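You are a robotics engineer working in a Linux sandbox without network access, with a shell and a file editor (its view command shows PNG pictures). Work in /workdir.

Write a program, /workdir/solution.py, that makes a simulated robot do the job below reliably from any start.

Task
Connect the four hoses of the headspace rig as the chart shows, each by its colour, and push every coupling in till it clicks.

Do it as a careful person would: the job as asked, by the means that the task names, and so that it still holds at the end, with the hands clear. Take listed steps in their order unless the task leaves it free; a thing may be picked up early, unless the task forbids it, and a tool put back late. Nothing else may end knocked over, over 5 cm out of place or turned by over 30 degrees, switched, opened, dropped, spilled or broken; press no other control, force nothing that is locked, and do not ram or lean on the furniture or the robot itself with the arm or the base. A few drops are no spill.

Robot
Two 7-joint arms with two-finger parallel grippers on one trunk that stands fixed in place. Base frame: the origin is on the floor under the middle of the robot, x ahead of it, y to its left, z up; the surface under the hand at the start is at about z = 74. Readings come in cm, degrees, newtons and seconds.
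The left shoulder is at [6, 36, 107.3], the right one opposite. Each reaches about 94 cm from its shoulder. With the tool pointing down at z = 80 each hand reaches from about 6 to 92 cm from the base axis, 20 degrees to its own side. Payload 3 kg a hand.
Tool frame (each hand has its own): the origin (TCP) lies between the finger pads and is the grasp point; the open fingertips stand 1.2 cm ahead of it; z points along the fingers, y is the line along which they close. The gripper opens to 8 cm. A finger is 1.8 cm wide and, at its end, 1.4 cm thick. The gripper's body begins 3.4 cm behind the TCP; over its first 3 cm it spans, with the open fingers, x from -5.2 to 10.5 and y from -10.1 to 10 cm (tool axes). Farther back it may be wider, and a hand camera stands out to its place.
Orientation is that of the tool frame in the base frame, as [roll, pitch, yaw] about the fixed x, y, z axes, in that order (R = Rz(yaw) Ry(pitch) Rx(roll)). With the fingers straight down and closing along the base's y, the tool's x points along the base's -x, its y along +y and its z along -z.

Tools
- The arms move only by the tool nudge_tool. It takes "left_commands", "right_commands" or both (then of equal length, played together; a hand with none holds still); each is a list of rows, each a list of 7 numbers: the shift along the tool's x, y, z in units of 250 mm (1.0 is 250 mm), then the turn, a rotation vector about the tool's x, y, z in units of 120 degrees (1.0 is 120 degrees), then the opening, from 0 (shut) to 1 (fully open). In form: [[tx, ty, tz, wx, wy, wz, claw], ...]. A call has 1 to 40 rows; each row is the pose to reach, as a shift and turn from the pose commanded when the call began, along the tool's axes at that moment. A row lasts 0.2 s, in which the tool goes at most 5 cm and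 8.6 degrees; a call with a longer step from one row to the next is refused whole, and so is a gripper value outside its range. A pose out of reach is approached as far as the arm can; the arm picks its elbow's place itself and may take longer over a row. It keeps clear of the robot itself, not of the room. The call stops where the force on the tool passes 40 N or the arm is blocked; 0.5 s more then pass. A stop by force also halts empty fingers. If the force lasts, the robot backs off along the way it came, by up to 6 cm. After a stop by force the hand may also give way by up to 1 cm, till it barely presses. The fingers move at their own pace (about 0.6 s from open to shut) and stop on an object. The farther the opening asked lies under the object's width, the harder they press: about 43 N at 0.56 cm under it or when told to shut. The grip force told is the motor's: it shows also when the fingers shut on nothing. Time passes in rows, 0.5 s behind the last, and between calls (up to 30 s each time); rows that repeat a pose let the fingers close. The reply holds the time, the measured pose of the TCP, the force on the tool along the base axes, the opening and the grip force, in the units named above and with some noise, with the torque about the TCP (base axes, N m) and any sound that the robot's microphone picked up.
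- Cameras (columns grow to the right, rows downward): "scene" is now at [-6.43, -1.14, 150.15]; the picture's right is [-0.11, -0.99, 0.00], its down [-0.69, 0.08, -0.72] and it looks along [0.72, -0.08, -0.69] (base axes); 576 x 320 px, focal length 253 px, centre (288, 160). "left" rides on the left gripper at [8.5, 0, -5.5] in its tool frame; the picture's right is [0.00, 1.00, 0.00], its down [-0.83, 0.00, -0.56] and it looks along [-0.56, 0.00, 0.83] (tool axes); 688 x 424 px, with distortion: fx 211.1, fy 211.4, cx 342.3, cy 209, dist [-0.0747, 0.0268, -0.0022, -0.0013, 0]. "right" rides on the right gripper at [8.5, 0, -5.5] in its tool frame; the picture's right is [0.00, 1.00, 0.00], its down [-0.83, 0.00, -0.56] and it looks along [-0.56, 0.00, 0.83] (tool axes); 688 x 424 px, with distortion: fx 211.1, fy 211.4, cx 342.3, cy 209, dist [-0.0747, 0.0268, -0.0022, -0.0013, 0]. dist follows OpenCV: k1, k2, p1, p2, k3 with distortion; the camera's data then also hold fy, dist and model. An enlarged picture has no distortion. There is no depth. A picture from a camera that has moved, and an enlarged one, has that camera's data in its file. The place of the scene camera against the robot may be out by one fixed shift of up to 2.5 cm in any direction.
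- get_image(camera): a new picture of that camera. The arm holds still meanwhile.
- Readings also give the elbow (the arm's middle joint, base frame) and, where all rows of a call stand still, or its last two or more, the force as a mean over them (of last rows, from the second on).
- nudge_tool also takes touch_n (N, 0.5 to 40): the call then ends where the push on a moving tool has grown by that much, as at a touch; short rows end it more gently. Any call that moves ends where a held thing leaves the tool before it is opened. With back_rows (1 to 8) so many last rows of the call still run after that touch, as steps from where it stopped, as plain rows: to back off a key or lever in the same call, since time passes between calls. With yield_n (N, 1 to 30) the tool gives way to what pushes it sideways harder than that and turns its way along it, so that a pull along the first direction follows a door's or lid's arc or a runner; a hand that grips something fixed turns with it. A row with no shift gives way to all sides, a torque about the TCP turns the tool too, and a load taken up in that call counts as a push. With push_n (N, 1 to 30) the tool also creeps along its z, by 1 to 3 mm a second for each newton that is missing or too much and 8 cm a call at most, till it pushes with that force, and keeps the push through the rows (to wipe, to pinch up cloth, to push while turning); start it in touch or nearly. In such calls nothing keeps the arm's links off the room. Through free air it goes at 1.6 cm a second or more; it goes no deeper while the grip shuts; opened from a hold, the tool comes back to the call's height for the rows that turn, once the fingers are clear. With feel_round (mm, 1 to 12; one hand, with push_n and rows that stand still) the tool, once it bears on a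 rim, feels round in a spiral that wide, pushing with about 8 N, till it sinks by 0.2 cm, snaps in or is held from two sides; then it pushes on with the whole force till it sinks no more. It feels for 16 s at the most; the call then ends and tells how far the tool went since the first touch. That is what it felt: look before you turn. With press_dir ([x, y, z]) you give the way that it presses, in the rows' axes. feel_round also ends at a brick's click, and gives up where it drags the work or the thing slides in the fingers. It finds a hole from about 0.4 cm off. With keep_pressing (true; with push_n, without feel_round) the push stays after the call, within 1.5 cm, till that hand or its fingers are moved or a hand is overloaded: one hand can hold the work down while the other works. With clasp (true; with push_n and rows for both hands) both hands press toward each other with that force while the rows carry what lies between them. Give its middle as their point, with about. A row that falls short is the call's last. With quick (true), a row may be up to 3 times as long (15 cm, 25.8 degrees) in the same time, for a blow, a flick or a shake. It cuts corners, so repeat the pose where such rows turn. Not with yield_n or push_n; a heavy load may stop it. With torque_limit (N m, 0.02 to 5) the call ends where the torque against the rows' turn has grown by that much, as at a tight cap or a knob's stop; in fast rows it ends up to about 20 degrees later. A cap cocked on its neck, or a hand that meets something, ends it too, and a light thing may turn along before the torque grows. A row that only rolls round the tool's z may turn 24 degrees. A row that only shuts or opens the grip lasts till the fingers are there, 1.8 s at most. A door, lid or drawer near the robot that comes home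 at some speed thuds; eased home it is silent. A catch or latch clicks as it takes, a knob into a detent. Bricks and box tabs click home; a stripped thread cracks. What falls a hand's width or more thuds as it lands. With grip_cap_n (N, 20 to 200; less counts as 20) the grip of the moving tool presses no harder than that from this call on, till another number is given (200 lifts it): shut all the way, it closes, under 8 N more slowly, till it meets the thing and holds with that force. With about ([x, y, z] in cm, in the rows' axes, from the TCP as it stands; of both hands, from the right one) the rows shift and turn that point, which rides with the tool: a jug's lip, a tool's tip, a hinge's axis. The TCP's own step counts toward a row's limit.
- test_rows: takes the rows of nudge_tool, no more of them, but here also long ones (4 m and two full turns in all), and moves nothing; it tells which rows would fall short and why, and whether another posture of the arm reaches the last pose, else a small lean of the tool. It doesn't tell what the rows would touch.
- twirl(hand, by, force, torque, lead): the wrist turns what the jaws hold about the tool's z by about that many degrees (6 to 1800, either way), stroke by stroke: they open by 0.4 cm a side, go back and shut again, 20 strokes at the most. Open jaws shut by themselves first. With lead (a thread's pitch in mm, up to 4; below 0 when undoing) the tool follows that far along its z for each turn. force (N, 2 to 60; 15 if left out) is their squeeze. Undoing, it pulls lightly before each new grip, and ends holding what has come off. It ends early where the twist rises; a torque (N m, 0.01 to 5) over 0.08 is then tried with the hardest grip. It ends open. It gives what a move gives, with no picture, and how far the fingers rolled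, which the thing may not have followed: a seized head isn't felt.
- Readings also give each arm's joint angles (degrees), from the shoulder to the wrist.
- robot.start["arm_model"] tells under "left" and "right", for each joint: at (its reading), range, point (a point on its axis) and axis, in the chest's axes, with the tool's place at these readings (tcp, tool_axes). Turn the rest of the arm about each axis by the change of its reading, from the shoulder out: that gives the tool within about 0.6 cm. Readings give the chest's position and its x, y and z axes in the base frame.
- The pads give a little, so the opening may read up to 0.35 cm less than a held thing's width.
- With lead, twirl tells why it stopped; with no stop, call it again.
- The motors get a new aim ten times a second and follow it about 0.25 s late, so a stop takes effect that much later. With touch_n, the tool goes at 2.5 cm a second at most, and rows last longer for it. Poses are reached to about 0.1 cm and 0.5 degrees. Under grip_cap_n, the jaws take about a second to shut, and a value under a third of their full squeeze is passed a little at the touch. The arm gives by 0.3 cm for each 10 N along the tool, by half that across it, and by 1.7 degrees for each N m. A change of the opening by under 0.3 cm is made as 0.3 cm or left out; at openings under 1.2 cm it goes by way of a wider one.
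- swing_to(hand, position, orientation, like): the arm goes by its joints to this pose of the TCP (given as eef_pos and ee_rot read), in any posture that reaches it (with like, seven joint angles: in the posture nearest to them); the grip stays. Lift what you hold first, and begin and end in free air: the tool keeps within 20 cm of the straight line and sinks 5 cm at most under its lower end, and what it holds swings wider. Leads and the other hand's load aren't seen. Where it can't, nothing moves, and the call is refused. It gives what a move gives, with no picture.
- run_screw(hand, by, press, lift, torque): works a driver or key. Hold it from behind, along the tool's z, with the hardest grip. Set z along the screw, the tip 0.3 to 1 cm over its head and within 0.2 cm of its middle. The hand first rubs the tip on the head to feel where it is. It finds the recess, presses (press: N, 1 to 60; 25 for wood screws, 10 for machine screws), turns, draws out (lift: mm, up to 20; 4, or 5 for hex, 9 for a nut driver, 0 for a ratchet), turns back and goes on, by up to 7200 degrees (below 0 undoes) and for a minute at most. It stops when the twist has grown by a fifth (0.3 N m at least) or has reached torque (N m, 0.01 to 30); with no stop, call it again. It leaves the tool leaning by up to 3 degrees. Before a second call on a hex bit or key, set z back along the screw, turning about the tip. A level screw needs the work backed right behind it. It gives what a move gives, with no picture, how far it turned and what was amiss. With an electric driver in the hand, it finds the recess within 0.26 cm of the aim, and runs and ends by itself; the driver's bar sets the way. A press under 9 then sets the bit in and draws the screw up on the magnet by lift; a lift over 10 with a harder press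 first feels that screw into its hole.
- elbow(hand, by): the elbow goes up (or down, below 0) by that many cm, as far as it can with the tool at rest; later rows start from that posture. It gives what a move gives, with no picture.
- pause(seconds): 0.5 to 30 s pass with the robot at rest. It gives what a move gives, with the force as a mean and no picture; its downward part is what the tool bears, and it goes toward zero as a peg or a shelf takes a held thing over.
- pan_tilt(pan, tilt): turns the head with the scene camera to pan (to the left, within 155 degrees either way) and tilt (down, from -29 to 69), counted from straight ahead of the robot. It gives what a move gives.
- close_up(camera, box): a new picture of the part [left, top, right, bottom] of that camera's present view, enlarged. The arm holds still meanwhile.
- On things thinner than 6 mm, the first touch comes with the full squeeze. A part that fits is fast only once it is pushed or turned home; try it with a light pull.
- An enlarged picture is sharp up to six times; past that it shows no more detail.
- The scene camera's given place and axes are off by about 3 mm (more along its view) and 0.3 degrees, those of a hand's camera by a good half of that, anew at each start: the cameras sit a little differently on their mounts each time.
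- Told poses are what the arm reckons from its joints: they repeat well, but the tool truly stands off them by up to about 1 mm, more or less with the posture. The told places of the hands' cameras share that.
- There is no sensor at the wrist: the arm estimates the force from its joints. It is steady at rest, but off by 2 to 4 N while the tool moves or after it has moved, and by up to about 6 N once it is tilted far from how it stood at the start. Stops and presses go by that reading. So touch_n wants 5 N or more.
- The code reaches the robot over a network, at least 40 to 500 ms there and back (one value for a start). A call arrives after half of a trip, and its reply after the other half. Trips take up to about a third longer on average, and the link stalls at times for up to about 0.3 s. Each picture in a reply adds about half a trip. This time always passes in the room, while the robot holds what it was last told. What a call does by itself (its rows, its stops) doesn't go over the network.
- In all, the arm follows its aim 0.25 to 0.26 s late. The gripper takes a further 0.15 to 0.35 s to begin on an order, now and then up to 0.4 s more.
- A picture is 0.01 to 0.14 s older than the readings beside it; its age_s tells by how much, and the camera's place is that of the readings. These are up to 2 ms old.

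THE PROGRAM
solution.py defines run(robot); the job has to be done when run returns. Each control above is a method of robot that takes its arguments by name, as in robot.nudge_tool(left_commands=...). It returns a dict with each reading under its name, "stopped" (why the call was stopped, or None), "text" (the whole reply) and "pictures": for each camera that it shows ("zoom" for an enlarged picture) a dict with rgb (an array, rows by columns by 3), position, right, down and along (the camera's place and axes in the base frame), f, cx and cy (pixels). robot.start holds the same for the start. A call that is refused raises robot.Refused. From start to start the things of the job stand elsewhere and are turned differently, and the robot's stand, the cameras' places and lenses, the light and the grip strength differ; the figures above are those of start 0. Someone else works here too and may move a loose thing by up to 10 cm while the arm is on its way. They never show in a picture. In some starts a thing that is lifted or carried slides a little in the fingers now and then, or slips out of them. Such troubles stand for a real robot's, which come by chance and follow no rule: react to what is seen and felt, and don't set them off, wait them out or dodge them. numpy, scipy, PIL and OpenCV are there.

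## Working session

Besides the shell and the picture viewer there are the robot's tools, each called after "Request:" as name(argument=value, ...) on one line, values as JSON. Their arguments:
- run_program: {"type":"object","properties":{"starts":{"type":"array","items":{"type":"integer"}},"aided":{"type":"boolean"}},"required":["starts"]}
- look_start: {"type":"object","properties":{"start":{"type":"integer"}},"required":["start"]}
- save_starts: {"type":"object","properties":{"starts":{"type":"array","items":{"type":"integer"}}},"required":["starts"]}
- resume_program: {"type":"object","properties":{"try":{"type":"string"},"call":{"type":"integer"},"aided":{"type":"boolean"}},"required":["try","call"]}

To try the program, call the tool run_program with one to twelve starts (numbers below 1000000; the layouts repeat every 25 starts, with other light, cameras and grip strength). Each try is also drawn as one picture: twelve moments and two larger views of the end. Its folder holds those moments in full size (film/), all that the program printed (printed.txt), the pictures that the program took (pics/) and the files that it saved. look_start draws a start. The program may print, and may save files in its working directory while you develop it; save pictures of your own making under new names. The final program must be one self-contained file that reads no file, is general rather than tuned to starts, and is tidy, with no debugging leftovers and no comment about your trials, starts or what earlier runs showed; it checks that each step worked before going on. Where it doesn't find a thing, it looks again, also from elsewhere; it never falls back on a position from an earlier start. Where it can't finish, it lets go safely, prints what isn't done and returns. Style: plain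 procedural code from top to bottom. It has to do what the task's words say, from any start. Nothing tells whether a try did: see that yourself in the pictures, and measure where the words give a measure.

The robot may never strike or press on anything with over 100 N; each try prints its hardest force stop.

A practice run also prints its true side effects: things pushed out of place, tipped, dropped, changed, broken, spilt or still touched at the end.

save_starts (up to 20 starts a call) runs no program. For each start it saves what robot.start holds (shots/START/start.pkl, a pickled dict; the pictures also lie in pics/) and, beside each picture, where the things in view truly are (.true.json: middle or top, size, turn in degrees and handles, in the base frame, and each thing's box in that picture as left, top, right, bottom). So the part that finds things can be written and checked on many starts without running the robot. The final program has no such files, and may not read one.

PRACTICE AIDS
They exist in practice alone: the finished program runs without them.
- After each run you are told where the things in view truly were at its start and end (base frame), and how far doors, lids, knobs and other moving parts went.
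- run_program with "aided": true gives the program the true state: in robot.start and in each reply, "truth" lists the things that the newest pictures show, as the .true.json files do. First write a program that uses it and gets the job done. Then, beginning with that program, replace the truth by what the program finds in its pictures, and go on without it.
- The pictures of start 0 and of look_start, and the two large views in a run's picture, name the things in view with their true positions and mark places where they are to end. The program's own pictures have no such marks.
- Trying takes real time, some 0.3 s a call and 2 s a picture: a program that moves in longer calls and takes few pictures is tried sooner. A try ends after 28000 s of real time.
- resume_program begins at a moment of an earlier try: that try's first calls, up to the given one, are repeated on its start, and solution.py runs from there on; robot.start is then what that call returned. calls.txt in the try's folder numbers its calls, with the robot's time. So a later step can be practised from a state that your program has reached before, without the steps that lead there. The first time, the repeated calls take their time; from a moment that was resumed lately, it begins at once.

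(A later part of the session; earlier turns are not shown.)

```bash
cd /workdir && cat src/b_vision.py
```

```text
# ---------------------------------------------------------------- pictures

def unit(v):
    return np.asarray(v, float) / np.linalg.norm(v, axis=-1, keepdims=True)


def lens(pic):
    matrix = np.array([[pic["f"], 0, pic["cx"]], [0, pic.get("fy", pic["f"]), pic["cy"]], [0, 0, 1.0]])
    dist = np.zeros(5) if pic.get("dist") is None else np.array(pic["dist"], float)
    return matrix, dist, np.array([pic["right"], pic["down"], pic["along"]], float)


def rays(pic, pixels):
    matrix, dist, axes = lens(pic)
    flat = cv2.undistortPoints(np.asarray(pixels, float).reshape(-1, 1, 2), matrix, dist)[:, 0]
    return unit(np.c_[flat, np.ones(len(flat))] @ axes)


def project(pic, points):
    matrix, (k1, k2, p1, p2, k3), axes = lens(pic)
    local = (np.asarray(points, float) - pic["position"]) @ axes.T
    depth = np.maximum(local[..., 2], 1e-3)
    x, y = local[..., 0] / depth, local[..., 1] / depth
    r2 = np.minimum(x * x + y * y, 9.0)
    gain = 1 + r2 * (k1 + r2 * (k2 + r2 * k3))
    u = x * gain + 2 * p1 * x * y + p2 * (r2 + 2 * x * x)
    v = y * gain + 2 * p2 * x * y + p1 * (r2 + 2 * y * y)
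    return np.stack([matrix[0, 0] * u + matrix[0, 2], matrix[1, 1] * v + matrix[1, 2]], -1)


def sample(image, pixels, border=0):
    pixels = np.clip(pixels, -1e4, 1e4).astype(np.float32)
    return cv2.remap(image, pixels[..., 0], pixels[..., 1], cv2.INTER_LINEAR, borderValue=border)


def find_rings(pic):
    """Ports in a picture (grey discs with a dark middle), placed in space by their known size."""
    grey = cv2.GaussianBlur(cv2.cvtColor(pic["rgb"], cv2.COLOR_RGB2GRAY).astype(np.float32), (0, 0), 0.8)
    turn = np.linspace(0, 2 * np.pi, 32, endpoint=False)
    circle = np.c_[np.cos(turn), np.sin(turn)]
    seen, found = [], []
    for level in np.geomspace(215, 30, 26):
        contours = cv2.findContours((grey < level).astype(np.uint8), cv2.RETR_LIST, cv2.CHAIN_APPROX_NONE)[0]
        for contour in contours:
            if not 24 <= len(contour) <= 600:
                continue
            middle, sides, angle = cv2.fitEllipse(contour)
            if min(sides) < 6 or min(sides) < 0.25 * max(sides) or any(np.hypot(*(m - middle)) < 4 for m in seen):
                continue
            c, s = np.cos(np.radians(angle)), np.sin(np.radians(angle))
            shape = np.diag(sides) @ [[c, s], [-s, c]] / 2
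            radii = np.linalg.norm((contour[:, 0] - middle) @ np.linalg.inv(shape), axis=1)
            if radii.std() > 0.07:
                continue
            scales = np.linspace(0, 1.35, 55)
            spokes = sample(grey, middle + scales[:, None, None] * (circle @ shape))
            hole, disc, face = spokes[:7].mean(), np.median(spokes[24:31]), np.median(spokes[50:])
            if hole >= 0.78 * disc or disc >= 0.85 * face or spokes[24:31].std() > 0.17 * disc:
                continue
            edge = 24.0 + np.clip(((disc + face) / 2 - spokes[24:]) / (0.3 * (face - disc)) + 0.5, 0, 1).sum(0) - 0.5
            rim = middle + (edge * scales[1])[:, None] * (circle @ shape)
            rim = rim[np.abs(edge - np.median(edge)) < 4]
            if len(rim) < 24:
                continue
            seen.append(np.array(middle))
            found.append(ring_place(pic, rim))
    return found


def ring_place(pic, rim):
    cone = rays(pic, rim)
    axis = unit(cone.mean(0))
    across = unit(np.cross(UP, axis))
    basis = np.array([across, np.cross(axis, across)])
    flat = 1000 * (cone @ basis.T) / (cone @ axis)[:, None]
    middle, sides, _ = cv2.fitEllipse(flat.astype(np.float32))
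    ray = unit(axis + np.array(middle) @ basis / 1000)
    return {"from": np.array(pic["position"], float), "ray": ray, "at": pic["position"] + ray * 2000 * RING_R / max(sides)}


def meeting(a, b):
    gap = b["from"] - a["from"]
    s, t = np.linalg.lstsq(np.c_[a["ray"], -b["ray"]], gap, rcond=None)[0]
    p, q = a["from"] + s * a["ray"], b["from"] + t * b["ray"]
    return (p + q) / 2, np.linalg.norm(p - q)


def fit_rig(rings):
    """The row of ports from rings seen from several places, ordered from the robot's left to its right."""
    points = []
    for i, a in enumerate(rings):
        for b in rings[:i]:
            if a["ray"] @ b["ray"] < 0.95:
                point, miss = meeting(a, b)
                if miss < 0.8 and all(np.linalg.norm(point - r["at"]) < 0.07 * np.linalg.norm(point - r["from"]) for r in (a, b)):
                    points.append(point)
    if len(points) < 4:
        return None
    points = np.array(points)
    points = points[np.abs(points[:, 2] - np.median(points[:, 2])) < 0.6]
    if len(points) < 4 or np.ptp(points[:, 1]) < 15:
        return None
    origin = np.median(points, axis=0)
    row = np.array([r["at"] for r in rings if abs(r["at"][2] - origin[2]) < 1.2])
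    slope = least_squares(lambda v: v[0] * row[:, 1] + v[1] - row[:, 0], [0, origin[0]], loss="cauchy", f_scale=0.4).x[0]
    inward = unit([1, -slope, 0])
    side = np.cross(UP, inward)
    origin = origin + inward * np.median((points - origin) @ inward)
    groups = []
    for ring in rings:
        reach = (origin - ring["from"]) @ inward / (ring["ray"] @ inward)
        point = ring["from"] + reach * ring["ray"]
        if abs(point[2] - origin[2]) < 0.7 and np.linalg.norm(point - ring["at"]) < 0.12 * reach:
            near = [g for g in groups if abs(g[0][0] - (point - origin) @ side) < 2]
            if not near:
                groups.append([])
            (near or groups)[-1].append(((point - origin) @ side, reach ** -4))
    places = sorted((np.average(np.array(g)[:, 0], weights=np.array(g)[:, 1]) for g in groups), reverse=True)
    return {"ports": np.array([origin + s * side for s in places]), "in": inward, "side": side}


def tints(rgb, white):
    """How strongly each pixel shows each hose colour, with `white` taken as neutral; 0.5 is the edge."""
    hsv = cv2.cvtColor(cv2.GaussianBlur(rgb.astype(np.float32), (0, 0), 0.6) / np.float32(white), cv2.COLOR_RGB2HSV)
    lit = np.clip((rgb.max(axis=2) - 22.0) / 20, 0, 1)
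    out = {}
    for colour, (hue, spread, strength) in HUES.items():
        off = np.abs((hsv[..., 0] - hue + 180) % 360 - 180)
        out[colour] = (np.clip((hsv[..., 1] - strength) / strength + 0.5, 0, 1) * np.clip((spread - off) / 8 + 0.5, 0, 1) * lit).astype(np.float32)
    return out


def table_colour(pic, ports, inward):
    spots = ports[:, None] - np.arange(4.0, 24.0)[:, None] * inward
    spots[..., 2] = TABLE
    shades = sample(pic["rgb"], project(pic, spots)).reshape(-1, 3)
    return np.median(shades[shades.min(axis=1) > 0], axis=0)


def heading(yaw, pitch=0.0):
    yaw, pitch = np.radians([yaw, pitch])
    return np.array([np.cos(yaw) * np.cos(pitch), np.sin(yaw) * np.cos(pitch), np.sin(pitch)])


def body_corners(state):
    """Corners of a coupling's eight-sided body; state is its middle, then its yaw and pitch."""
    axis = heading(*state[3:5])
    across = unit(np.cross(UP, axis))
    turn = np.radians(np.arange(22.5, 360, 45))[:, None]
    ring = (np.cos(turn) * across + np.sin(turn) * np.cross(axis, across)) / np.cos(np.pi / 8)
    return np.concatenate([state[:3] + axis * s * (BODY_HALF - 0.12 + cut) + ring * (BODY_R - cut) for s in (-1, 1) for cut in (0, 0.12)])


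def body_outline(pic, state, count=64):
    hull = cv2.convexHull(project(pic, body_corners(state)).astype(np.float32))[:, 0].astype(float)
    edges = np.roll(hull, -1, axis=0) - hull
    lengths = np.linalg.norm(edges, axis=1) + 1e-9
    ends = np.cumsum(lengths)
    along = (np.arange(count) + 0.5) / count * ends[-1]
    k = np.searchsorted(ends, along)
    points = hull[k] + edges[k] * (1 - (ends[k] - along) / lengths[k])[:, None]
    normals = edges[k][:, ::-1] * [1, -1] / lengths[k][:, None]
    return points, normals * np.sign(np.sum(normals * (points - hull.mean(0)), axis=1))[:, None]


def fit_body(pics, colour, guess, slack):
    """Moves the body's outline onto the colour's edges. Gives the state and the share of the outline that fits."""
    guess = np.array(guess, float)
    state, share = guess.copy(), 0.0
    for search in (0.7, 0.45, 0.25, 0.2):
        marks = []
        for pic in pics:
            scale = pic["f"] / max((state[:3] - pic["position"]) @ pic["along"], 1.0)
            points, normals = body_outline(pic, state)
            steps = np.linspace(-search, search, 41)
            lines = sample(pic["tints"][colour], points[:, None] + scale * steps[:, None] * normals[:, None], np.nan)
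            drop = (lines[:, :-1] >= 0.5) & (lines[:, 1:] < 0.5)
            k = np.argmin(np.where(drop, np.abs(steps[:-1] + steps[1:]), 9), axis=1)
            i = np.flatnonzero(drop.any(axis=1))
            high, low = lines[i, k[i]], lines[i, k[i] + 1]
            shift = steps[k[i]] + (steps[1] - steps[0]) * (high - 0.5) / (high - low)
            marks.append((pic, normals[i], np.sum(normals[i] * points[i], axis=1) + scale * shift, scale))

        def gaps(s):
            corners = body_corners(s)
            return np.concatenate([((normals @ project(pic, corners).T).max(axis=1) - reach) / scale for pic, normals, reach, scale in marks])

        def cost(s):
            g = gaps(s) / (0.25 * search)
            return np.r_[np.sign(g) * np.sqrt(np.log1p(g * g)), (s - guess) / slack]

        if sum(len(m[1]) for m in marks) < 12:
            return guess, 0.0
        state = least_squares(cost, state, x_scale=[1, 1, 1, 30, 30], max_nfev=12).x
        share = np.sum(np.abs(gaps(state)) < 0.13) / (64 * len(pics))
    return state, share


def rear_view_edges():
    """Edges of a coupling as seen from behind: places (ahead of the rear face, aside, up) and outward normals."""
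    places, normals = [], []
    for ahead, radius, sides, spans in ((0.19, 0.765, 8, ((-62, 62), (118, 242))), (0.0, 0.617, 8, ((-62, 62), (130, 230))),
                                        (0.0, 0.467, 360, ((-130, 130),)), (-0.95, 0.34, 360, ((-130, 130),)),
                                        (-0.95, 0.268, 360, ((-110, 110),)), (3.01, 0.765, 8, ((-60, 60),))):
        turn = np.radians(np.concatenate([np.linspace(a, b, int((b - a) * (radius + 0.3) / 8)) for a, b in spans]))
        face = np.round(turn * sides / (2 * np.pi)) * 2 * np.pi / sides
        reach = radius / np.cos(turn - face)
        places.append(np.c_[np.full(len(turn), ahead), reach * np.sin(turn), reach * np.cos(turn)])
        normals.append(np.c_[0 * face, np.sin(face), np.cos(face)])
    return np.concatenate(places), np.concatenate(normals)


def edge_strength(rgb, blur):
    shade = cv2.GaussianBlur(np.log(rgb.astype(np.float32) + 12), (0, 0), blur)
    du, dv = (cv2.Sobel(shade, cv2.CV_32F, k, 1 - k) * blur / 8 for k in (1, 0))
    return np.dstack([(du * du).sum(2), (du * dv).sum(2), (dv * dv).sum(2)])


def thin_edges(rgb, blur):
    """The crests of a picture's edges, weak and strong alike, each as the cosine and sine of twice its normal's angle."""
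    uu, uv, vv = np.moveaxis(edge_strength(rgb, blur), -1, 0)
    size, twice = np.sqrt(np.hypot(uu - vv, 2 * uv)), np.arctan2(2 * uv, uu - vv)
    pixels, step = np.dstack(np.indices(size.shape)[::-1]), np.dstack([np.cos(twice / 2), np.sin(twice / 2)])
    crest = (size >= sample(size, pixels + step)) & (size > sample(size, pixels - step))
    weight = crest * size ** 2 / (size ** 2 + (3 * np.median(size)) ** 2)
    return (np.dstack([np.cos(twice), np.sin(twice)]) * weight[..., None]).astype(np.float32)


def held_poses(trials):
    """Middles of the rear face and axes for rows of (ahead, aside, height of the line of sight, yaw, pitch, roll)."""
    rears = np.c_[trials[:, :2], trials[:, 2] - 0.28 * trials[:, 0]]
    return rears, Rotation.from_euler("ZYX", trials[:, 3:] * [1, -1, 1], degrees=True).as_matrix()


def held_scores(pic, edges, trials, places, normals):
    """How well the picture's edges run along those of the coupling that face the camera, for each trial pose."""
    rears, axes = held_poses(trials)
    points, outward = rears[:, None] + places @ axes.transpose(0, 2, 1), normals @ axes.transpose(0, 2, 1)
    shown = (places[:, 0] < 1) | (np.sum(outward * (pic["position"] - points), axis=2) > 0.3)
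    nu, nv = np.moveaxis(unit(outward @ np.c_[pic["right"], pic["down"]]), -1, 0)
    cosine, sine = np.moveaxis(sample(edges, project(pic, points)), -1, 0)
    return np.where(shown, np.clip(cosine * (nu * nu - nv * nv) + 2 * sine * nu * nv, 0, 1), 0.65).mean(axis=1)


def around(middle, *spans):
    return middle + np.stack(np.meshgrid(*spans), -1).reshape(-1, len(middle))


def front_shown(pic, colour, trial):
    """How surely the front of the body shows its colour in a trial pose; a highlight may hide a part of it."""
    rears, axes = held_poses(trial[None])
    top = around(np.array([2.2, 0, 0.55]), np.linspace(-0.4, 0.4, 5), np.linspace(-0.5, 0.5, 11), [0])
    return min(1.0, 4 * (tint_at([pic], colour, (rears + top @ axes[0].T)[None]) > 0.1).mean())


def fit_held(pic, colour):
    """State of the coupling between the fingers, and how well its edges fit. The picture's place is counted from the TCP."""
    places, normals = rear_view_edges()
    crests = thin_edges(pic["rgb"], 1.5)
    coarse, fine = (2.5 * blur * cv2.GaussianBlur(crests, (0, 0), blur) for blur in (3.5, 1.8))
    trials = around(np.array([GRIP_BACK - BODY_HALF, 0, -1.0, 0, 0, 0]), [-1.2, -0.6, 0, 0.6, 1.2], np.linspace(-0.3, 0.3, 11), np.linspace(-1.2, 1.2, 49), [0], [0], [0])
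    face = np.abs(places[:, 0]) < 0.5
    scores = held_scores(pic, coarse, trials, places[face], normals[face])
    results = []
    for _ in range(3):
        start = trials[np.argmax(scores)]
        scores[(np.abs(trials[:, 2] - start[2]) < 0.08) & (np.abs(trials[:, 0] - start[0]) < 0.9)] = 0
        for pitches in (np.arange(-36, -16, 2.0), np.arange(-16, -7, 1.5), np.arange(-7, 37, 1.5)):
            near = around(start, [-0.3, 0, 0.3], [-0.03, 0, 0.03], [-0.04, 0, 0.04], [-4, 0, 4], pitches, [0])
            best = near[np.argmax(held_scores(pic, coarse, near, places, normals))]
            for size in (1, 1, 1, 1, 0.5, 0.5, 0.25):
                near = around(best, *np.outer([0.25, 0.02, 0.02, 1.5, 1.2, 4.0], size * np.array([-1, 0, 1])))
                found = held_scores(pic, fine, near, places, normals)
                best = near[np.argmax(found)]
            doubt = 0.001 * np.abs(best[3:5]).sum() + 0.02 * abs(best[0] + BODY_HALF - GRIP_BACK) + 0.15 * (1 - front_shown(pic, colour, best))
            results.append((found.max() - doubt, best))
    score, best = max(results, key=lambda r: r[0])
    fit_held.last = best  #DBG
    return np.r_[held_poses(best[None])[0][0] + BODY_HALF * heading(*best[3:5]), best[3:5]], score


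def in_view(pic, point, margin=12):
    u, v = project(pic, point)
    rows, columns = pic["rgb"].shape[:2]
    return margin < u < columns - margin and margin < v < rows - margin


def tint_at(pics, colour, points):
    return np.max([sample(pic["tints"][colour], project(pic, points)) for pic in pics], axis=0)


def tail_score(pics, colour, state):
    """How much hose leaves the body at its rear."""
    axis = heading(*state[3:5])
    back, aside = np.meshgrid(np.linspace(2.8, 4.4, 9), np.linspace(-0.2, 0.2, 15), indexing="ij")
    fan = state[:3] - back[..., None] * axis + (aside * (back - 1.5))[..., None] * unit(np.cross(UP, axis))
    hose = (tint_at(pics, colour, fan).max(axis=1) > 0.4).mean()
    ferrule = state[:3] - np.linspace(2.15, 2.4, 4)[None, :, None] * axis
    return hose - 0.5 * (tint_at(pics, colour, ferrule) > 0.5).mean()


def disc(radius):
    return cv2.getStructuringElement(cv2.MORPH_ELLIPSE, (2 * int(round(radius / CELL)) + 1,) * 2)


def fit_on_map(pic, colour, guess):
    """Fits a body that lies on the table; one that fits better in the air is given where it shows against the table."""
    state, share = fit_body([pic], colour, guess, [1.5, 1.5, 0.03, 60, 1])
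    if 0.3 < share < 0.7:
        raised, better = fit_body([pic], colour, np.r_[state[:3] + 2.5 * unit(pic["position"] - state[:3]), state[3:]], [1.0, 1.0, 1.0, 60, 10])
        if better - 0.15 > share:
            ray = raised[:3] - pic["position"]
            return np.r_[pic["position"] + ray * (state[2] - pic["position"][2]) / ray[2], raised[3], 0], better - 0.15
    return state, share


def find_couplings(pics, table, colour):
    """Couplings of one colour on a map of the table, fitted to the pictures that the map was made from."""
    grid = table["grid"]
    mask = table["masks"][colour].astype(np.uint8)
    mask |= cv2.morphologyEx(mask, cv2.MORPH_CLOSE, disc(0.6)) & table["coloured"]
    depth = cv2.distanceTransform(mask, cv2.DIST_L2, 5) * CELL
    count, labels = cv2.connectedComponents((depth > 0.55).astype(np.uint8))
    found = []
    for label in range(1, count):
        spots = grid[labels == label]
        if not 25 < len(spots) < 900:
            continue
        parts = [spots]
        if len(spots) > 330:
            long = (spots - spots.mean(0)) @ np.linalg.svd(spots - spots.mean(0), full_matrices=False)[2][:2].T
            parts += [spots[s * long[:, k] > 0] for k in (0, 1) for s in (-1, 1)]
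        for part in parts:
            middle = part.mean(0)
            axis = np.linalg.svd(part - middle, full_matrices=False)[2][0]
            views = [p for p in pics if in_view(p, middle, 25)][:1]
            if views:
                state, share = fit_on_map(views[0], colour, [*middle[:2], TABLE + BODY_R, np.degrees(np.arctan2(axis[1], axis[0])), 0])
                other = state * [1, 1, 1, 1, -1] + [0, 0, 0, 180, 0]
                tails = [tail_score(pics, colour, s) for s in (state, other)]
                state = state if tails[0] >= tails[1] else other
                state[3] = (state[3] + 180) % 360 - 180
                found.append({"colour": colour, "state": state, "share": share, "tail": max(tails), "sure": abs(tails[0] - tails[1]),
                              "steep": unit(views[0]["position"] - middle)[2]})
    kept = []
    for one in sorted(found, key=lambda c: -c["share"]):
        if one["share"] > 0.5 and all(np.linalg.norm(one["state"][:3] - c["state"][:3]) > 1.3 for c in kept):
            kept.append(one)
    return kept


def read_chart(pic):
    """The hose colour of each port, left to right, from the row of dots at the top of the chart's diagram."""
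    rgb = cv2.GaussianBlur(pic["rgb"], (0, 0), 0.8)
    grey = rgb.min(axis=2)
    for share in (0.75, 0.65, 0.85, 0.55):
        bright = cv2.morphologyEx((grey > share * np.percentile(grey, 90)).astype(np.uint8), cv2.MORPH_OPEN, np.ones((3, 3), np.uint8))
        for contour in sorted(cv2.findContours(bright, cv2.RETR_EXTERNAL, cv2.CHAIN_APPROX_SIMPLE)[0], key=cv2.contourArea)[::-1][:3]:
            board = cv2.erode(cv2.fillConvexPoly(np.zeros_like(bright), cv2.convexHull(contour), 1), np.ones((9, 9), np.uint8))
            if board.sum() < 4000:
                continue
            width = cv2.boundingRect(contour)[2]
            shown = tints(pic["rgb"], np.median(rgb[(board & bright) > 0], axis=0))
            dots = []
            for colour in COLOURS:
                ink = cv2.morphologyEx((shown[colour] > 0.7).astype(np.uint8) * board, cv2.MORPH_OPEN, np.ones((3, 3), np.uint8))
                v, u = np.nonzero(ink)
                for _ in range(2):
                    if len(v):
                        dots.append((u[0], v[0], colour))
                        apart = np.abs(u - u[0]) > 0.05 * width
                        v, u = v[apart], u[apart]
            if len(dots) == 8:
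                u, v, colours = zip(*sorted(dots))
                if np.abs(np.polyval(np.polyfit(u, v, 1), u) - v).max() < 0.02 * width and np.diff(u).min() > 0.04 * width:
                    return list(colours)
    return None
```

```bash
cd /workdir && cat src/e_table.py; cat brief.sh; cat showheld.py
```

```text
# ---------------------------------------------------------------- what lies on the table

def hover(robot, hand, depth, side, height):
    """Holds a hand so that its camera stands `height` above a place on the table."""
    tilt = -10.0
    at = rig_point(depth, side, TABLE + height) - frame(RIG["yaw"], tilt) @ AIM[hand]["camera"]["position"]
    rise(robot, hand, TABLE + 18)
    move(robot, hand, [(at, RIG["yaw"], tilt)], step=4.5, opening=8.0)


def table_map(pics, corner, size):
    """A rectangle of the table as from straight above: where each hose colour shows, and the distance to solid things."""
    xs, ys = (corner[i] + np.arange(0, size[i], CELL) for i in (0, 1))
    grid = np.stack(np.broadcast_arrays(xs[:, None], ys[None], TABLE + 0.6), -1)
    depth, side = depth_of(grid), side_of(grid)
    pixels = [project(pic, grid) for pic in pics]
    masks = {c: (np.max([sample(pic["tints"][c], at) for pic, at in zip(pics, pixels)], axis=0) > 0.5) & (depth > -1) for c in COLOURS}
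    coloured = np.any(list(masks.values()), axis=0).astype(np.uint8)
    bulky = cv2.morphologyEx(cv2.morphologyEx(coloured, cv2.MORPH_CLOSE, disc(0.4)), cv2.MORPH_OPEN, disc(1.6))
    edges = sample(edge_strength(pics[-1]["rgb"], 1.2), pixels[-1])[..., ::2].sum(axis=2) > 0.06 ** 2
    foreign = (bulky > 0) | (edges & (cv2.dilate(coloured & ~bulky, disc(1.8)) == 0))
    solid = (foreign & (np.abs(side) > side_of(RIG["ports"][0]) + 6)) | (depth < 0.3)
    for port in RIG["done"]:
        solid |= (depth < 4.2) & (np.abs(side - side_of(RIG["ports"][port])) < 0.9)
    shown = sample(pics[-1]["rgb"], pixels[-1])[..., ::-1] * np.where(solid[..., None], [0.5, 0.5, 1.0], 1.0)  #DBG
    table = {"corner": np.array(corner[:2]), "grid": grid, "masks": masks, "coloured": coloured, "solid": distance_map(solid)}
    table["shown"] = shown.astype(np.uint8)  #DBG
    return table


def distance_map(mask):
    """Distance to the mask's cells, below zero inside it."""
    mask = mask.astype(np.uint8)
    return CELL * (cv2.distanceTransform(1 - mask, cv2.DIST_L2, 5) - cv2.distanceTransform(mask, cv2.DIST_L2, 5))


def look_up(table, layer, points, border):
    return sample(layer, ((points[..., :2] - table["corner"]) / CELL)[..., ::-1], border)


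def room(table, layer, at, yaw, *patches):
    """Least value of a distance map under rectangles (back, front, right, left) that ride with the hand."""
    least = 9.0
    for back, front, right, left in patches:
        ahead, aside = np.meshgrid(np.linspace(back, front, int((front - back) / 0.3) + 2), np.linspace(right, left, int((left - right) / 0.3) + 2))
        least = min(least, look_up(table, layer, at + ahead[..., None] * heading(yaw) + aside[..., None] * heading(yaw + 90), 9.0).min())
    return float(least)


def hand_room(table, at, yaw, tilt):
    lean = tilt / TILT
    return room(table, table["solid"], at, yaw, (-4.0 - 2 * lean, 2.2 - 1.4 * lean, -10.2, 10.2), (-13.0, 5.4 - 2.4 * lean, -2.5, 2.5))


def crossings(table):
    """Pairs (lower, upper) of hoses that cross: the upper one shows in a gap between two pieces of the lower."""
    pairs = set()
    for lower in COLOURS:
        count, labels, stats, _ = cv2.connectedComponentsWithStats(table["masks"][lower].astype(np.uint8))
        pieces = [cv2.dilate((labels == k).astype(np.uint8), disc(0.6)) for k in range(1, count) if stats[k, 4] > 40]
        if len(pieces) > 1:
            gaps = np.sum(pieces, axis=0) > 1
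            pairs |= {(lower, upper) for upper in COLOURS if upper != lower and (gaps & table["masks"][upper]).sum() > 8}
    return pairs


def open_ports(colour):
    return [port for port, c in enumerate(RIG["colours"]) if c == colour and port not in RIG["done"]]


def anchors(colour):
    return [RIG["ports"][port] for port in RIG["done"] if RIG["colours"][port] == colour]


def seat_shown(pics, port):
    """Share of a coupling's place at this port that shows the port's colour."""
    back, up = np.meshgrid(np.linspace(0.9, 2.9, 9), np.linspace(-0.3, 0.3, 3))
    points = RIG["ports"][port] - back[..., None] * RIG["in"] + up[..., None] * RIG["side"]
    return (tint_at(pics, RIG["colours"][port], points) > 0.3).mean()


def loose_couplings(pics, table, colour):
    """This colour's couplings on the map, but for those in a port and for things that have no hose."""
    camera = pics[0]["position"]
    seats = [port - BODY_HALF * RIG["in"] for port in anchors(colour)]
    return [c for c in find_couplings(pics, table, colour)
            if depth_of(c["state"][:3]) > 0.3
            and (c["tail"] > 0.25 or (c["share"] > 0.7 and abs(side_of(c["state"][:3])) < side_of(RIG["ports"][0]) + 10))
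            and all(np.linalg.norm(np.cross(seat - camera, unit(c["state"][:3] - camera))) > 1.3 for seat in seats)]


def survey(robot, depth, spread, height):
    """Looks down with both hands. Gives the loose couplings, the crossings, the ports that hold a coupling and the maps."""
    for hand in sorted(HANDS, key=lambda h: AIM[h]["parked"]):
        hover(robot, hand, depth, spread * HANDS[hand], height)
    scene = {"loose": [], "under": set(), "seated": set(), "tables": {}}
    found = []
    for hand in HANDS:
        pics = [picture(robot, hand, [130, 0, 558, 264]), picture(robot, hand)]
        dump("survey_" + hand, [bare(p) for p in pics])  #DBG
        table = scene["tables"][hand] = table_map(pics, pics[0]["position"][:2] - [0.45 * height, 1.25 * height], (0.45 * height + depth + 1, 2.5 * height))
        found += [c for colour in COLOURS if open_ports(colour) for c in loose_couplings(pics, table, colour)]
        scene["under"] |= crossings(table)
        scene["seated"] |= {port for port in range(len(RIG["ports"])) if seat_shown(pics, port) > 0.6}
        log("  seats", hand, np.array([seat_shown(pics, port) for port in range(8)]))  #DBG
    cv2.imwrite(f"map{NOW['t']:06.1f}_s.jpg", np.hstack([t["shown"][::-1, ::-1][:, c] for t, c in zip(scene["tables"].values(), (slice(0, int((1.25 * height + spread) / CELL)), slice(int((1.25 * height - spread) / CELL), None)))]))  #DBG
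    for one in sorted(found, key=lambda c: -(c["share"] + c["steep"] + 0.3 * c["tail"])):
        same = [c for c in scene["loose"] if c["colour"] == one["colour"]]
        if len(same) < len(open_ports(one["colour"])) and all(np.linalg.norm(c["state"][:3] - one["state"][:3]) > 2.0 for c in same):
            scene["loose"].append(one)
    log("survey", " ".join(f"{c['colour'][0]}({c['state'][0]:.0f},{c['state'][1]:.0f},{c['state'][3]:.0f}){c['share']:.1f}/{c['sure']:.1f}" for c in scene["loose"]), "under", [a[0] + b[0] for a, b in scene["under"]], "seated", scene["seated"])  #DBG
    return scene


def trace(table, colour, start):
    """Places half a centimetre apart along a hose, from `start` to the end that is farthest along it; other hoses may cover parts."""
    own = table["masks"][colour].astype(np.uint8)
    passable = cv2.dilate(table["coloured"], disc(0.8)) & cv2.dilate(own, disc(2.5))
    toll = np.where(own, 3 - 2 * cv2.GaussianBlur(own.astype(np.float32), (0, 0), 0.3 / CELL), np.where(table["coloured"], 5, 10))
    cells = np.argwhere(passable[1:-1, 1:-1]) + 1
    if not own[tuple(cells.T)].any():
        return np.array([start])
    number = np.full(own.shape, -1)
    number[tuple(cells.T)] = np.arange(len(cells))
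    links = np.concatenate([np.c_[np.arange(len(cells)), number[tuple((cells + step).T)], np.hypot(*step) * (toll[tuple(cells.T)] + toll[tuple((cells + step).T)])]
                            for step in ((0, 1), (1, 0), (1, 1), (1, -1))])
    links = links[links[:, 1] >= 0]
    graph = coo_matrix((links[:, 2], links[:, :2].T.astype(int)), shape=(len(cells),) * 2)
    spots = table["grid"][tuple(cells.T)]
    far, previous = dijkstra(graph, directed=False, indices=np.argmin(np.linalg.norm(spots - start, axis=1)), return_predecessors=True)
    path = [np.argmax(np.where(np.isfinite(far) & (own[tuple(cells.T)] > 0), far, -1))]
    while previous[path[-1]] >= 0:
        path.append(previous[path[-1]])
    spots = gaussian_filter1d(spots[path[::-1]], 0.4 / CELL, axis=0, mode="nearest")
    along = np.r_[0, np.cumsum(np.linalg.norm(np.diff(spots, axis=0), axis=1))]
    return np.stack([np.interp(np.arange(0, along[-1] + 0.01, 0.5), along, spots[:, k]) for k in range(3)], -1)


def hands_for(*ys):
    """The hands, first the one on whose side these places lie."""
    return sorted(HANDS, key=lambda hand: -HANDS[hand] * sum(ys))


def look_down(robot, spot, port):
    """Pictures and a map of the table round a place, from straight above."""
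    hand = hands_for(spot[1], np.clip(RIG["ports"][port][1], -12, 12))[0]
    use_hand(robot, hand)
    hover(robot, hand, max(depth_of(spot) + 3, 12), side_of(spot), 29.0)
    pics = [zoom_on(robot, hand, spot, 9.0), picture(robot, hand)]
    dump("inspect_" + hand, [bare(p) for p in pics])  #DBG
    return pics, table_map(pics, spot[:2] - 28, (56, 56))


def describe_end(table, colour, line):
    """A hose's end with its line from the nose on, the places where it is covered, and what is in the fingers' way."""
    itself = np.zeros_like(table["coloured"])
    for k, (row, column) in enumerate(np.round((line[:, :2] - table["corner"]) / CELL).astype(int).tolist()):
        cv2.circle(itself, (column, row), int((1.3 if 2 < k < 10 else 0.8) / CELL), 1, -1)
    others = [(mask & ~((itself > 0) & (c == colour))).astype(np.uint8) for c, mask in table["masks"].items()]
    bodies = np.any([cv2.morphologyEx(mask, cv2.MORPH_CLOSE, disc(1.2)) & cv2.dilate(cv2.morphologyEx(mask, cv2.MORPH_OPEN, disc(0.6)), disc(1.3))
                     for mask in others], axis=0) & (itself == 0)
    table["hoses"] = distance_map(cv2.morphologyEx(np.max(others, axis=0), cv2.MORPH_OPEN, disc(0.1)) | bodies)
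    table["bodies"] = distance_map(bodies)
    covered = np.flatnonzero(look_up(table, table["hoses"], line[None], 9.0)[0] < 0.1)
    shown = (table["shown"] * np.where(table["bodies"][..., None] < 0, 0.1, np.where(table["hoses"][..., None] < 0, 0.5, 1.0))).astype(np.uint8)  #DBG
    for k, (row, column) in enumerate(np.round((line[:, :2] - table["corner"]) / CELL).astype(int).tolist()): cv2.circle(shown, (column, row), 1, (255, 0, 255) if k in covered else (255, 255, 255), -1)  #DBG
    cv2.imwrite(f"map{NOW['t']:06.1f}_i.jpg", shown[::-1, ::-1])  #DBG
    return {"colour": colour, "table": table, "line": line, "covered": covered}


def inspect(robot, coupling, port):
    """Looks closely at a coupling. Gives it anew with its hose and the room around it, or None."""
    spot, colour = coupling["state"][:3], coupling["colour"]
    pics, table = look_down(robot, spot, port)
    near = [c["state"] for c in loose_couplings(pics, table, colour) if np.linalg.norm(c["state"][:3] - spot) < 4.5]
    if not near:
        log("inspect: none", colour, spot)  #DBG
        return None
    state = min(near, key=lambda s: np.linalg.norm(s[:3] - spot))
    body = state[:3] + np.arange(2.5, -2.6, -0.5)[:, None] * heading(state[3])
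    bare_hose = table["masks"][colour] & (np.linalg.norm(table["grid"] - body[4], axis=-1) > 2.7)
    hose = trace(dict(table, masks={colour: bare_hose}), colour, body[-1] - 0.5 * heading(state[3]))
    log("inspect", colour, state, true_of(colour))  #DBG
    return dict(describe_end(table, colour, np.r_[body, hose]), state=state, seen_from=pics[0]["position"])


def hidden_end(robot, scene, port):
    """The far end of a plugged hose whose other coupling does not show, or None."""
    colour, start = RIG["colours"][port], anchors(RIG["colours"][port])[0] - 4 * RIG["in"]
    line = trace(scene["tables"][hands_for(side_of(start))[0]], colour, start)
    table = look_down(robot, line[2 * len(line) // 3], port)[1]
    line = trace(table, colour, start)
    return describe_end(table, colour, line[::-1]) if len(line) > 30 else None


def grasp_at(end, back, twist, tilt, slack):
    """A grip `back` behind a coupling's middle, with the room that it leaves to fingers and hand."""
    table, line, index = end["table"], end["line"], 5 + 2 * back
    on_body = back < BODY_HALF
    lead = 0.4 * tilt / TILT
    ahead, behind, at = (np.array([np.interp(k, np.arange(len(line)), line[:, i]) for i in range(3)]) for k in (index - 2, index + 2, index - 2 * lead))
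    along = np.degrees(np.arctan2(*(ahead - behind)[1::-1]))
    yaw = RIG["yaw"] + wrap(along + twist - RIG["yaw"])
    opening = ((2 * BODY_R if on_body else 0.7) + 1.8 * abs(np.sin(np.radians(twist)))) / abs(np.cos(np.radians(twist))) + slack
    between = room(table, table["hoses"], at, along, (-0.9, 0.9, -0.55, 0.55) if on_body else (-0.9, 0.9, -0.15, 0.15))
    at = np.r_[(at - lead * heading(yaw))[:2], TABLE + 1.3 + (BODY_R + GRIP_UP - 1.3) * tilt / TILT]
    jaws = (lead - 1.0, lead + 1.0, -opening / 2 - 1.4, opening / 2 + 1.4)
    return {"at": at, "yaw": yaw, "tilt": tilt, "opening": opening, "twist": twist, "back": back, "along": along, "hand": hand_room(table, at, yaw, tilt),
            "fingers": room(table, table["hoses"], at, yaw, jaws), "free": between > 0 and room(table, table["bodies"], at, yaw, jaws) > -0.1}


def plug_grasps(end):
    """The grip on the rear of the body that leaves most room, if any; the jaws may be turned against it, as they set it straight."""
    options = []
    for twist, back, slack in itertools.product((0, -10, 10, -20, 20, -30, 30), GRIP_BACK + np.array([0, 0.25, -0.25]), (1.5, 0.9)):
        grasp = grasp_at(end, back, twist, TILT, slack)
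        if grasp["hand"] > 0.2 and grasp["free"]:
            ease = 6 * min(grasp["fingers"], 0.4) + 6 * min(grasp["hand"], 0.6) - abs(twist) / 25 - abs(back - GRIP_BACK) + 0.4 * slack
            options.append((ease, dict(grasp, use="plug", score=10.0 if grasp["fingers"] > 0 else 6.5)))
    return [max(options, key=lambda o: o[0])[1]] if options else []


def moving_grasps(end):
    """Upright grips on the body or along the hose, either way round: near ones to lift the coupling aside, far ones to drag it."""
    backs = [b for b in np.arange(4.0, min(0.5 * len(end["line"]) - 4.5, HOSE_REACH - 15)) if depth_of(end["line"][int(5 + 2 * b)]) > 5]
    options = []
    for back, turn, twist in itertools.product(([-0.8, 0.0, 0.8] if "state" in end else []) + backs, (0, 180), (0, -25, 25, -50, 50)):
        for slack in (1.5, 0.9) if back < BODY_HALF else (3.0, 1.7):
            grasp = grasp_at(end, back, turn + twist, 0.0, slack)
            if grasp["hand"] > 0.4 and grasp["free"] and abs(grasp["yaw"] - RIG["yaw"]) < 125 and (back > BODY_HALF or abs(twist) < 30):
                lifts = back <= 8 and "state" in end
                score = (4.6 - 0.15 * abs(back) if lifts else 2.8 - 0.05 * back) + 3 * min(grasp["fingers"], 0.4) - 3 * (grasp["fingers"] < 0)
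                options.append(dict(grasp, use="lift" if lifts else "drag", score=score + 0.15 * slack - abs(twist) / 50 - turn / 150 * lifts))
    kept = []
    for one in sorted(options, key=lambda o: -o["score"]):
        if all(abs(one["back"] - o["back"]) > 2.2 or abs(one["yaw"] - o["yaw"]) > 60 for o in kept):
            kept.append(one)
    return kept


def free_spots(scene, hand, port):
    """Places in front of the rig for this port's coupling: clear of other hoses and near the port, the best first."""
    clear = {h: distance_map(table["coloured"] & ~table["masks"][RIG["colours"][port]]) for h, table in scene["tables"].items()}
    spots = []
    for depth, side in itertools.product(np.arange(14.0, 27, 3), np.arange(-30.0, 31, 2.5)):
        spot = rig_point(depth, side, TABLE)
        if HANDS[hand] * spot[1] > -13:
            seen_by = hands_for(side)[0]
            free = room(scene["tables"][seen_by], clear[seen_by], spot, RIG["yaw"], (-2.5, 1.0, -2.9, 2.9))
            spots.append((2 * min(free, 1.5) - 0.1 * abs(side - side_of(RIG["ports"][port])) - 0.08 * depth, spot))
    return [spot for _, spot in sorted(spots, key=lambda s: -s[0])]
#!/bin/bash
# one line per attempt
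for d in "$@"; do echo "== $d"; python3 - $d <<'PY'
import sys,re
out=[];cur=''
for l in open(sys.argv[1]+'/log.txt'):
    t=l[:6].strip(); b=l[6:].strip()
    if b.startswith('survey'):
        if cur: print(cur)
        cur=t+' '
    elif b.startswith('options port'): cur+='p'+b.split()[2]+'['+' '.join(b.split()[3:4])+'] '
    elif b.startswith('try port'): cur+='>'+b.split()[2]+b.split()[3]+b.split()[4]+' '
    elif b.startswith('hand'): cur+=b[5:6]+('' if 'True' in b else '(indirect)')+' '
    elif b.startswith('above'): cur+='ab'+b[-4:]+('z'+re.search(r'\[(.*?)\]',b).group(1).split()[2] if '[' in b else 'None')+' '
    elif b.startswith('grip'): cur+='w'+b.split()[1]+' '
    elif b.startswith('held'):
        v=[float(x) for x in re.search(r'\[(.*?)\]',b).group(1).split()]; cur+=f"H({v[0]:.1f},{v[2]:.1f},{v[4]:.0f}|{b.split(']')[1].split()[0]}) "; mx=0
    elif b.startswith('overhang'): cur+='o'+b.split()[1]+' '
    elif b.startswith('push'):
        v=[float(x) for x in re.search(r'\[(.*?)\]',b).group(1).split()]; mx=max(mx,-v[0]); click='True' in b
    elif b.startswith('pull'): cur+=f"F{mx:.0f}{'c' if click else '-'} pull{b.split()[1]} "
    elif b.startswith('STOP'): cur+='STOP:'+('touch' if 'changed by as much' in b else b[10:70])+' '
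    elif b.startswith('draw out'):
        if float(b.split()[-1])>0: cur+='draw'+b.split()[-1]+' '
    elif b.startswith(('SHORT','lay aside','hose grasp','hanging','inspect: none','DONE')): cur+=b.split()[0]+('-'+b.split()[1] if b.startswith(('hose','insp')) else '')+' '
    elif 'heard' in b and 'snap' not in b: cur+=b+' '
print(cur)
PY
done
import sys,pickle,glob,os,time
os.chdir('/workdir/tmp'); sys.path.insert(0,'/workdir')
import solution as S, numpy as np, cv2
os.chdir('/workdir')
tiles=[]
for f in sys.argv[1:]:
    d=pickle.load(open(f,'rb')); pic,white=d[:2]; pic['tints']=S.tints(pic['rgb'],white); colour=d[2] if len(d)>2 else max(S.COLOURS,key=lambda c:pic['tints'][c][150:300,300:390].sum())
    t0=time.time(); st,sh=S.fit_held(pic,colour)
    im=pic['rgb'].copy()
    pl,_=S.rear_view_edges(); r,ax=S.held_poses(S.fit_held.last[None])
    for p in S.project(pic,r[0]+pl@ax[0].T): cv2.circle(im,tuple(int(v) for v in p),1,(255,0,255),-1)
    print(f[5:].replace('_held',''),st,'roll',S.fit_held.last[5],round(sh,2),colour,'top %.2f'%S.front_shown(pic,colour,S.fit_held.last),'nose',(st[:3]+2.6*S.heading(*st[3:5]))[1:],'%.1fs'%(time.time()-t0))
    tiles.append(im[40:380,234:454])
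n=8
while len(tiles)%n and len(tiles)>n: tiles.append(tiles[0]*0)
cv2.imwrite('tmp/m.png',np.vstack([np.hstack(tiles[i:i+n]) for i in range(0,len(tiles),n)])[...,::-1])
```

```bash
cd /workdir && grep -n -A40 "^ *348.1" runs/018_start82/log.txt | head -70; ls runs | tail -40
```

```text
135: 348.1 held [ 2.86 -0.06 -1.32 -0.38  3.8 ] 0.34 w 1.4 tcp [70.65 -7.23 78.56]
136: 348.1   overhang -1.10 depth 4.73
137- 352.0   push -0.50 -0.45 [-2.  -0.3  0.1] [-0.45 -0.01 -0.02] False
138- 353.0   push -0.15 -0.13 [-0.7 -0.1  0.5] [-0.13  0.    0.01] False
139- 354.0   push 0.20 0.21 [-2.5  0.5  0.4] [0.21 0.   0.03] False
140- 354.9   push 0.55 0.56 [-2.3  1.8  0.2] [0.56 0.02 0.01] False
141- 355.9   push 0.90 0.85 [-3.8  1.6  0.4] [ 0.85  0.04 -0.02] False
142- 356.8   push 1.25 1.09 [-6.3 -0.5 -2.8] [ 1.09 -0.03 -0.18] False
143- 357.8   push 1.60 1.19 [-13.8  -2.6  -1.2] [ 1.19 -0.   -0.14] False
144- 358.8   push 1.95 1.27 [-20.8  -2.4   0. ] [ 1.27  0.03 -0.13] False
145- 359.7   push 2.15 1.32 [-26.6  -3.3  -0.9] [ 1.32  0.05 -0.12] False
146- 360.7   push 2.35 1.35 [-29.4  -3.9  -0.3] [ 1.35  0.11 -0.1 ] False
147- 361.4   push 2.45 1.36 [-33.1  -4.7   0.9] [ 1.36  0.15 -0.09] False
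148- 362.2   push 2.55 1.37 [-34.   -2.9  -0.9] [ 1.37  0.22 -0.09] False
149- 363.6   pull 0.04 [ 5.1  0.2 -2.9]
150- 367.9 DONE 4
151- 373.5   seats left [1. 0. 1. 0. 1. 1. 1. 1.]
152- 373.5   seats right [1. 0. 1. 0. 1. 1. 1. 1.]
153- 373.5 survey g(70,-7,-20)0.9/1.0 under ['ry'] seated {0, 2, 4, 5, 6, 7}
154- 373.5 order ['g3'] [1, 0, 2, 0, 1, 1, 1, 1]
155- 379.2 inspect: none green [70.32 -6.5  74.75]
156- 379.2 options port 3 
157- 384.2   seats left [1.   0.   1.   0.   1.   1.   1.   0.56]
158- 384.2   seats right [0.67 0.   1.   0.   1.   1.   1.   1.  ]
159- 384.2 survey g(57,22,58)1.0/1.0 g(70,-6,-19)0.9/1.0 under ['ry'] seated {0, 2, 4, 5, 6, 7}
160- 384.2 order ['g1', 'g3'] [1, 0, 2, 0, 1, 1, 1, 1]
161- 390.1 inspect green [56.73 22.33 74.76 57.7  -0.8 ] [([56.8, 22.2, 74.7], 59.0, 90), ([70.6, -6.9, 74.7], -18.0, 90)]
162- 390.1 options port 1 plug(1.1,y58,f-0.3,6.5) lift(8.0,y70,f0.4,5.0) lift(5.0,y15,f0.5,4.5)
163- 395.9 inspect: none green [70.43 -6.45 74.75]
164- 395.9 options port 3 
165- 395.9 try port 1 plug 1.1 [56.17 21.44 75.6 ] 58
166- 399.2 hand left True
167- 404.9 port left 1 [76.46 19.86 77.74] [76.37 19.86 77.76]
168- 408.4   sight [56.89 22.51 74.39 58.6   0.52] 0.86 0.21
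169- 408.4 above [56.89 22.51 74.39 58.6   0.52] 0.86
170- 413.6 grip 1.48 [56.23 21.47 75.6 ] [ 1.4  1.4 -0.1]
171- 423.7 held [ 1.46  0.14 -0.99  0.   -4.6 ] 0.61 w 1.48 tcp [70.75 19.84 78.6 ]
172- 423.7   overhang -0.29 depth 3.06
173- 427.7   push -0.50 -0.73 [-7.   0.7  1.4] [-0.73  0.    0.05] False
174- 428.6   push -0.15 -0.58 [-13.    1.8   2.5] [-0.58 -0.01  0.02] False
175- 429.6   push 0.20 -0.46 [-19.1   2.1   1.4] [-0.46 -0.04 -0.05] False
176- 430.6   push 0.55 -0.42 [-28.1   2.9   3.4] [-0.42 -0.02 -0.09] False
008_start1
009_start1
010_start2
011_start3
012_start3
013_start3
015_start25
015_start26
015_start28
015_start29
015_start30
015_start31
015_start32
015_start33
015_start34
015_start35
015_start36
015_start37
016_start32
017_start32
018_start32
018_start52
018_start54
018_start55
018_start56
018_start57
018_start60
018_start62
018_start82
018_start87
```

```bash
cd /workdir && ls runs | head -60 | tr '\n' ' '; echo; for d in runs/014_* runs/015_* runs/018_*; do echo -n "$d: "; ./brief.sh $d | grep -o "F[0-9]*[c-] pull[-0-9.]*" | tr '\n' ' '; echo; done
```

```text
008_start1 009_start1 010_start2 011_start3 012_start3 013_start3 015_start25 015_start26 015_start28 015_start29 015_start30 015_start31 015_start32 015_start33 015_start34 015_start35 015_start36 015_start37 016_start32 017_start32 018_start32 018_start52 018_start54 018_start55 018_start56 018_start57 018_start60 018_start62 018_start82 018_start87 
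runs/014_*: 
runs/015_start25: F27c pull0.02 F17c pull0.02 F19c pull-0.03 F20c pull-0.02 F21c pull-0.03 F16c pull0.00 F23c pull-0.03 F19c pull0.00 
runs/015_start26: F19c pull-0.04 F25c pull-0.02 F22c pull-0.02 F21c pull0.02 F22c pull0.02 F23c pull-0.02 F18c pull0.02 F22c pull0.00 
runs/015_start28: F18c pull0.00 F24c pull0.02 F22c pull0.02 F20c pull-0.10 F21c pull0.01 F22c pull0.01 F23c pull-0.07 F21c pull-0.03 
runs/015_start29: F19c pull-0.03 F22c pull0.01 F28c pull0.01 F22c pull0.01 F18c pull0.02 F24c pull-0.01 F19c pull-0.02 F25c pull0.01 
runs/015_start30: F24c pull0.00 F34c pull0.03 F23c pull0.01 F22c pull-0.03 F24c pull-0.06 F21c pull0.01 F14c pull0.02 F23c pull-0.04 
runs/015_start31: F26c pull-0.01 F23c pull-0.05 F21c pull-0.04 F22c pull0.01 F16c pull0.01 F21c pull-0.04 F23c pull0.01 F26c pull0.02 
runs/015_start32: F24c pull-0.06 F18c pull-0.07 F17c pull0.01 F22c pull-0.00 F18c pull0.02 F17c pull0.01 F22c pull-0.07 
runs/015_start33: F19c pull-0.05 F32c pull-0.03 F19c pull0.01 F24c pull0.02 F25c pull0.02 F23c pull-0.09 F20c pull0.01 F23c pull0.01 
runs/015_start34: F20c pull-0.02 F20c pull-0.05 F21c pull0.01 F16c pull0.01 F25c pull-0.01 F27c pull0.02 F23c pull0.02 F18c pull0.02 
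runs/015_start35: F24c pull0.01 F17c pull0.01 F25c pull0.02 F22c pull0.02 F27c pull-0.00 F29c pull0.01 F28c pull0.01 F21c pull0.01 
runs/015_start36: F20c pull-0.04 F29c pull0.01 F22c pull0.01 F30c pull0.02 F22c pull0.01 F23c pull0.01 F28c pull-0.04 F24c pull0.01 
runs/015_start37: F24c pull-0.02 F23c pull0.02 F20c pull0.04 F29c pull0.01 F18c pull0.01 F22c pull-0.09 F23- pull0.30 F16c pull-0.02 F22c pull0.01 
runs/018_start32: F25c pull-0.04 F24c pull-0.02 F19c pull-0.06 F21c pull0.01 F25c pull0.02 F24- pull0.19 F19c pull0.01 F16c pull0.01 F23c pull-0.11 
runs/018_start52: F22c pull0.01 F22c pull0.01 F26c pull-0.13 F22c pull0.01 F31c pull0.03 F25c pull0.01 F22c pull0.00 F24c pull0.00 
runs/018_start54: F26c pull0.01 F30c pull-0.01 F19c pull-0.05 F28c pull0.00 F22c pull0.01 F23c pull0.02 F30c pull-0.10 F24c pull-0.03 
runs/018_start55: F26c pull0.02 F22c pull0.01 F22c pull-0.01 F22c pull0.01 F25c pull0.01 F23c pull0.01 F21c pull0.01 F26c pull0.03 
runs/018_start56: F18c pull-0.02 F24c pull0.01 F18c pull0.01 F20c pull-0.05 F19c pull-0.07 F21c pull0.01 F25c pull-0.05 F26c pull-0.03 
runs/018_start57: F28c pull0.01 F18c pull-0.07 F32c pull0.02 F23c pull0.01 F29c pull0.02 F30c pull-0.01 F19c pull0.01 F20c pull-0.03 
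runs/018_start60: F22c pull-0.05 F25c pull-0.04 F20c pull-0.06 F22c pull-0.04 F25c pull0.00 F26c pull0.01 F21c pull-0.08 F22c pull-0.05 
runs/018_start62: F26c pull-0.04 F20c pull-0.07 F19c pull0.02 F26c pull0.02 F17c pull0.01 F18c pull-0.03 F25c pull0.01 F22c pull0.01 
runs/018_start82: F28c pull-0.02 F28c pull0.02 F22c pull0.01 F26c pull0.02 F22c pull-0.05 F34- pull0.04 F28c pull0.01 F24c pull-0.04 
runs/018_start87: F26c pull0.01 F26c pull0.01 F20c pull0.01 F24c pull0.01 F18c pull-0.02 F26c pull0.01 F25c pull0.01 F23c pull0.01 Traceback (most recent call last):
  File "<stdin>", line 3, in <module>
FileNotFoundError: [Errno 2] No such file or directory: 'runs/014_*/log.txt'
```

```bash
cd /workdir && python3 showheld.py runs/018_start82/d0348.1_held_right.pkl $(for d in runs/015_start37; do grep -E "held \[ *2\.[3-9]" $d/log.txt | awk -v d=$d '{printf "%s/d%06.1f_held_*.pkl ", d, $1}'; done); for d in runs/014_* runs/015_* runs/018_*; do grep -H " held \[" $d/log.txt; done | sed 's/[][]/ /g' | awk '{print $4, $5,$6,$7,$8,$9,$10, $1, $2}' | sort -k1 -n | awk 'NR<8 || $1>1.9 || $6<0.45'
```

```text
018_start82/d0348.1_right.pkl [ 2.86 -0.06 -1.32 -0.38  3.8 ] roll 4.0 0.34 yellow top 1.00 nose [-0.07 -1.15] 1.1s
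015_start37/d0474.0_right.pkl [ 2.53  0.15 -0.77 -1.5  -8.8 ] roll -4.0 0.39 green top 1.00 nose [ 0.08 -1.17] 1.1s
0.51 0.08 -0.5 0.38 -4. 0.64 w runs/018_start54/log.txt: 270.5
0.65 0.06 -0.59 0.75 -7.6 0.56 w runs/015_start30/log.txt: 193.3
0.71 0.19 -0.59 1.12 -8.5 0.59 w runs/018_start55/log.txt: 267.2
0.72 0.1 -1. 1.12 -1.9 0.64 w runs/018_start87/log.txt: 347.5
0.74 0. -1.24 -0.38 -0.1 0.66 w runs/018_start62/log.txt: 394.6
0.77 -0.25 -1.34 -0.38 4.1 0.57 w runs/015_start30/log.txt: 394.4
0.79 0.17 -1.05 0.25 -2.8 0.63 w runs/015_start28/log.txt: 201.8
1.14 -0.07 -0.81 0. 28.1 0.43 w runs/018_start54/log.txt: 53.8
1.57 -0.07 -0.58 0. 9.5 0.38 w runs/018_start32/log.txt: 357.3
2.16 -0.08 -1.01 -1.12 -1.3 0.66 w runs/015_start29/log.txt: 297.1
2.53 0.15 -0.77 -1.5 -8.8 0.39 w runs/015_start37/log.txt: 474.0
2.86 -0.06 -1.32 -0.38 3.8 0.34 w runs/018_start82/log.txt: 348.1grep: runs/014_*/log.txt: No such file or directory
```

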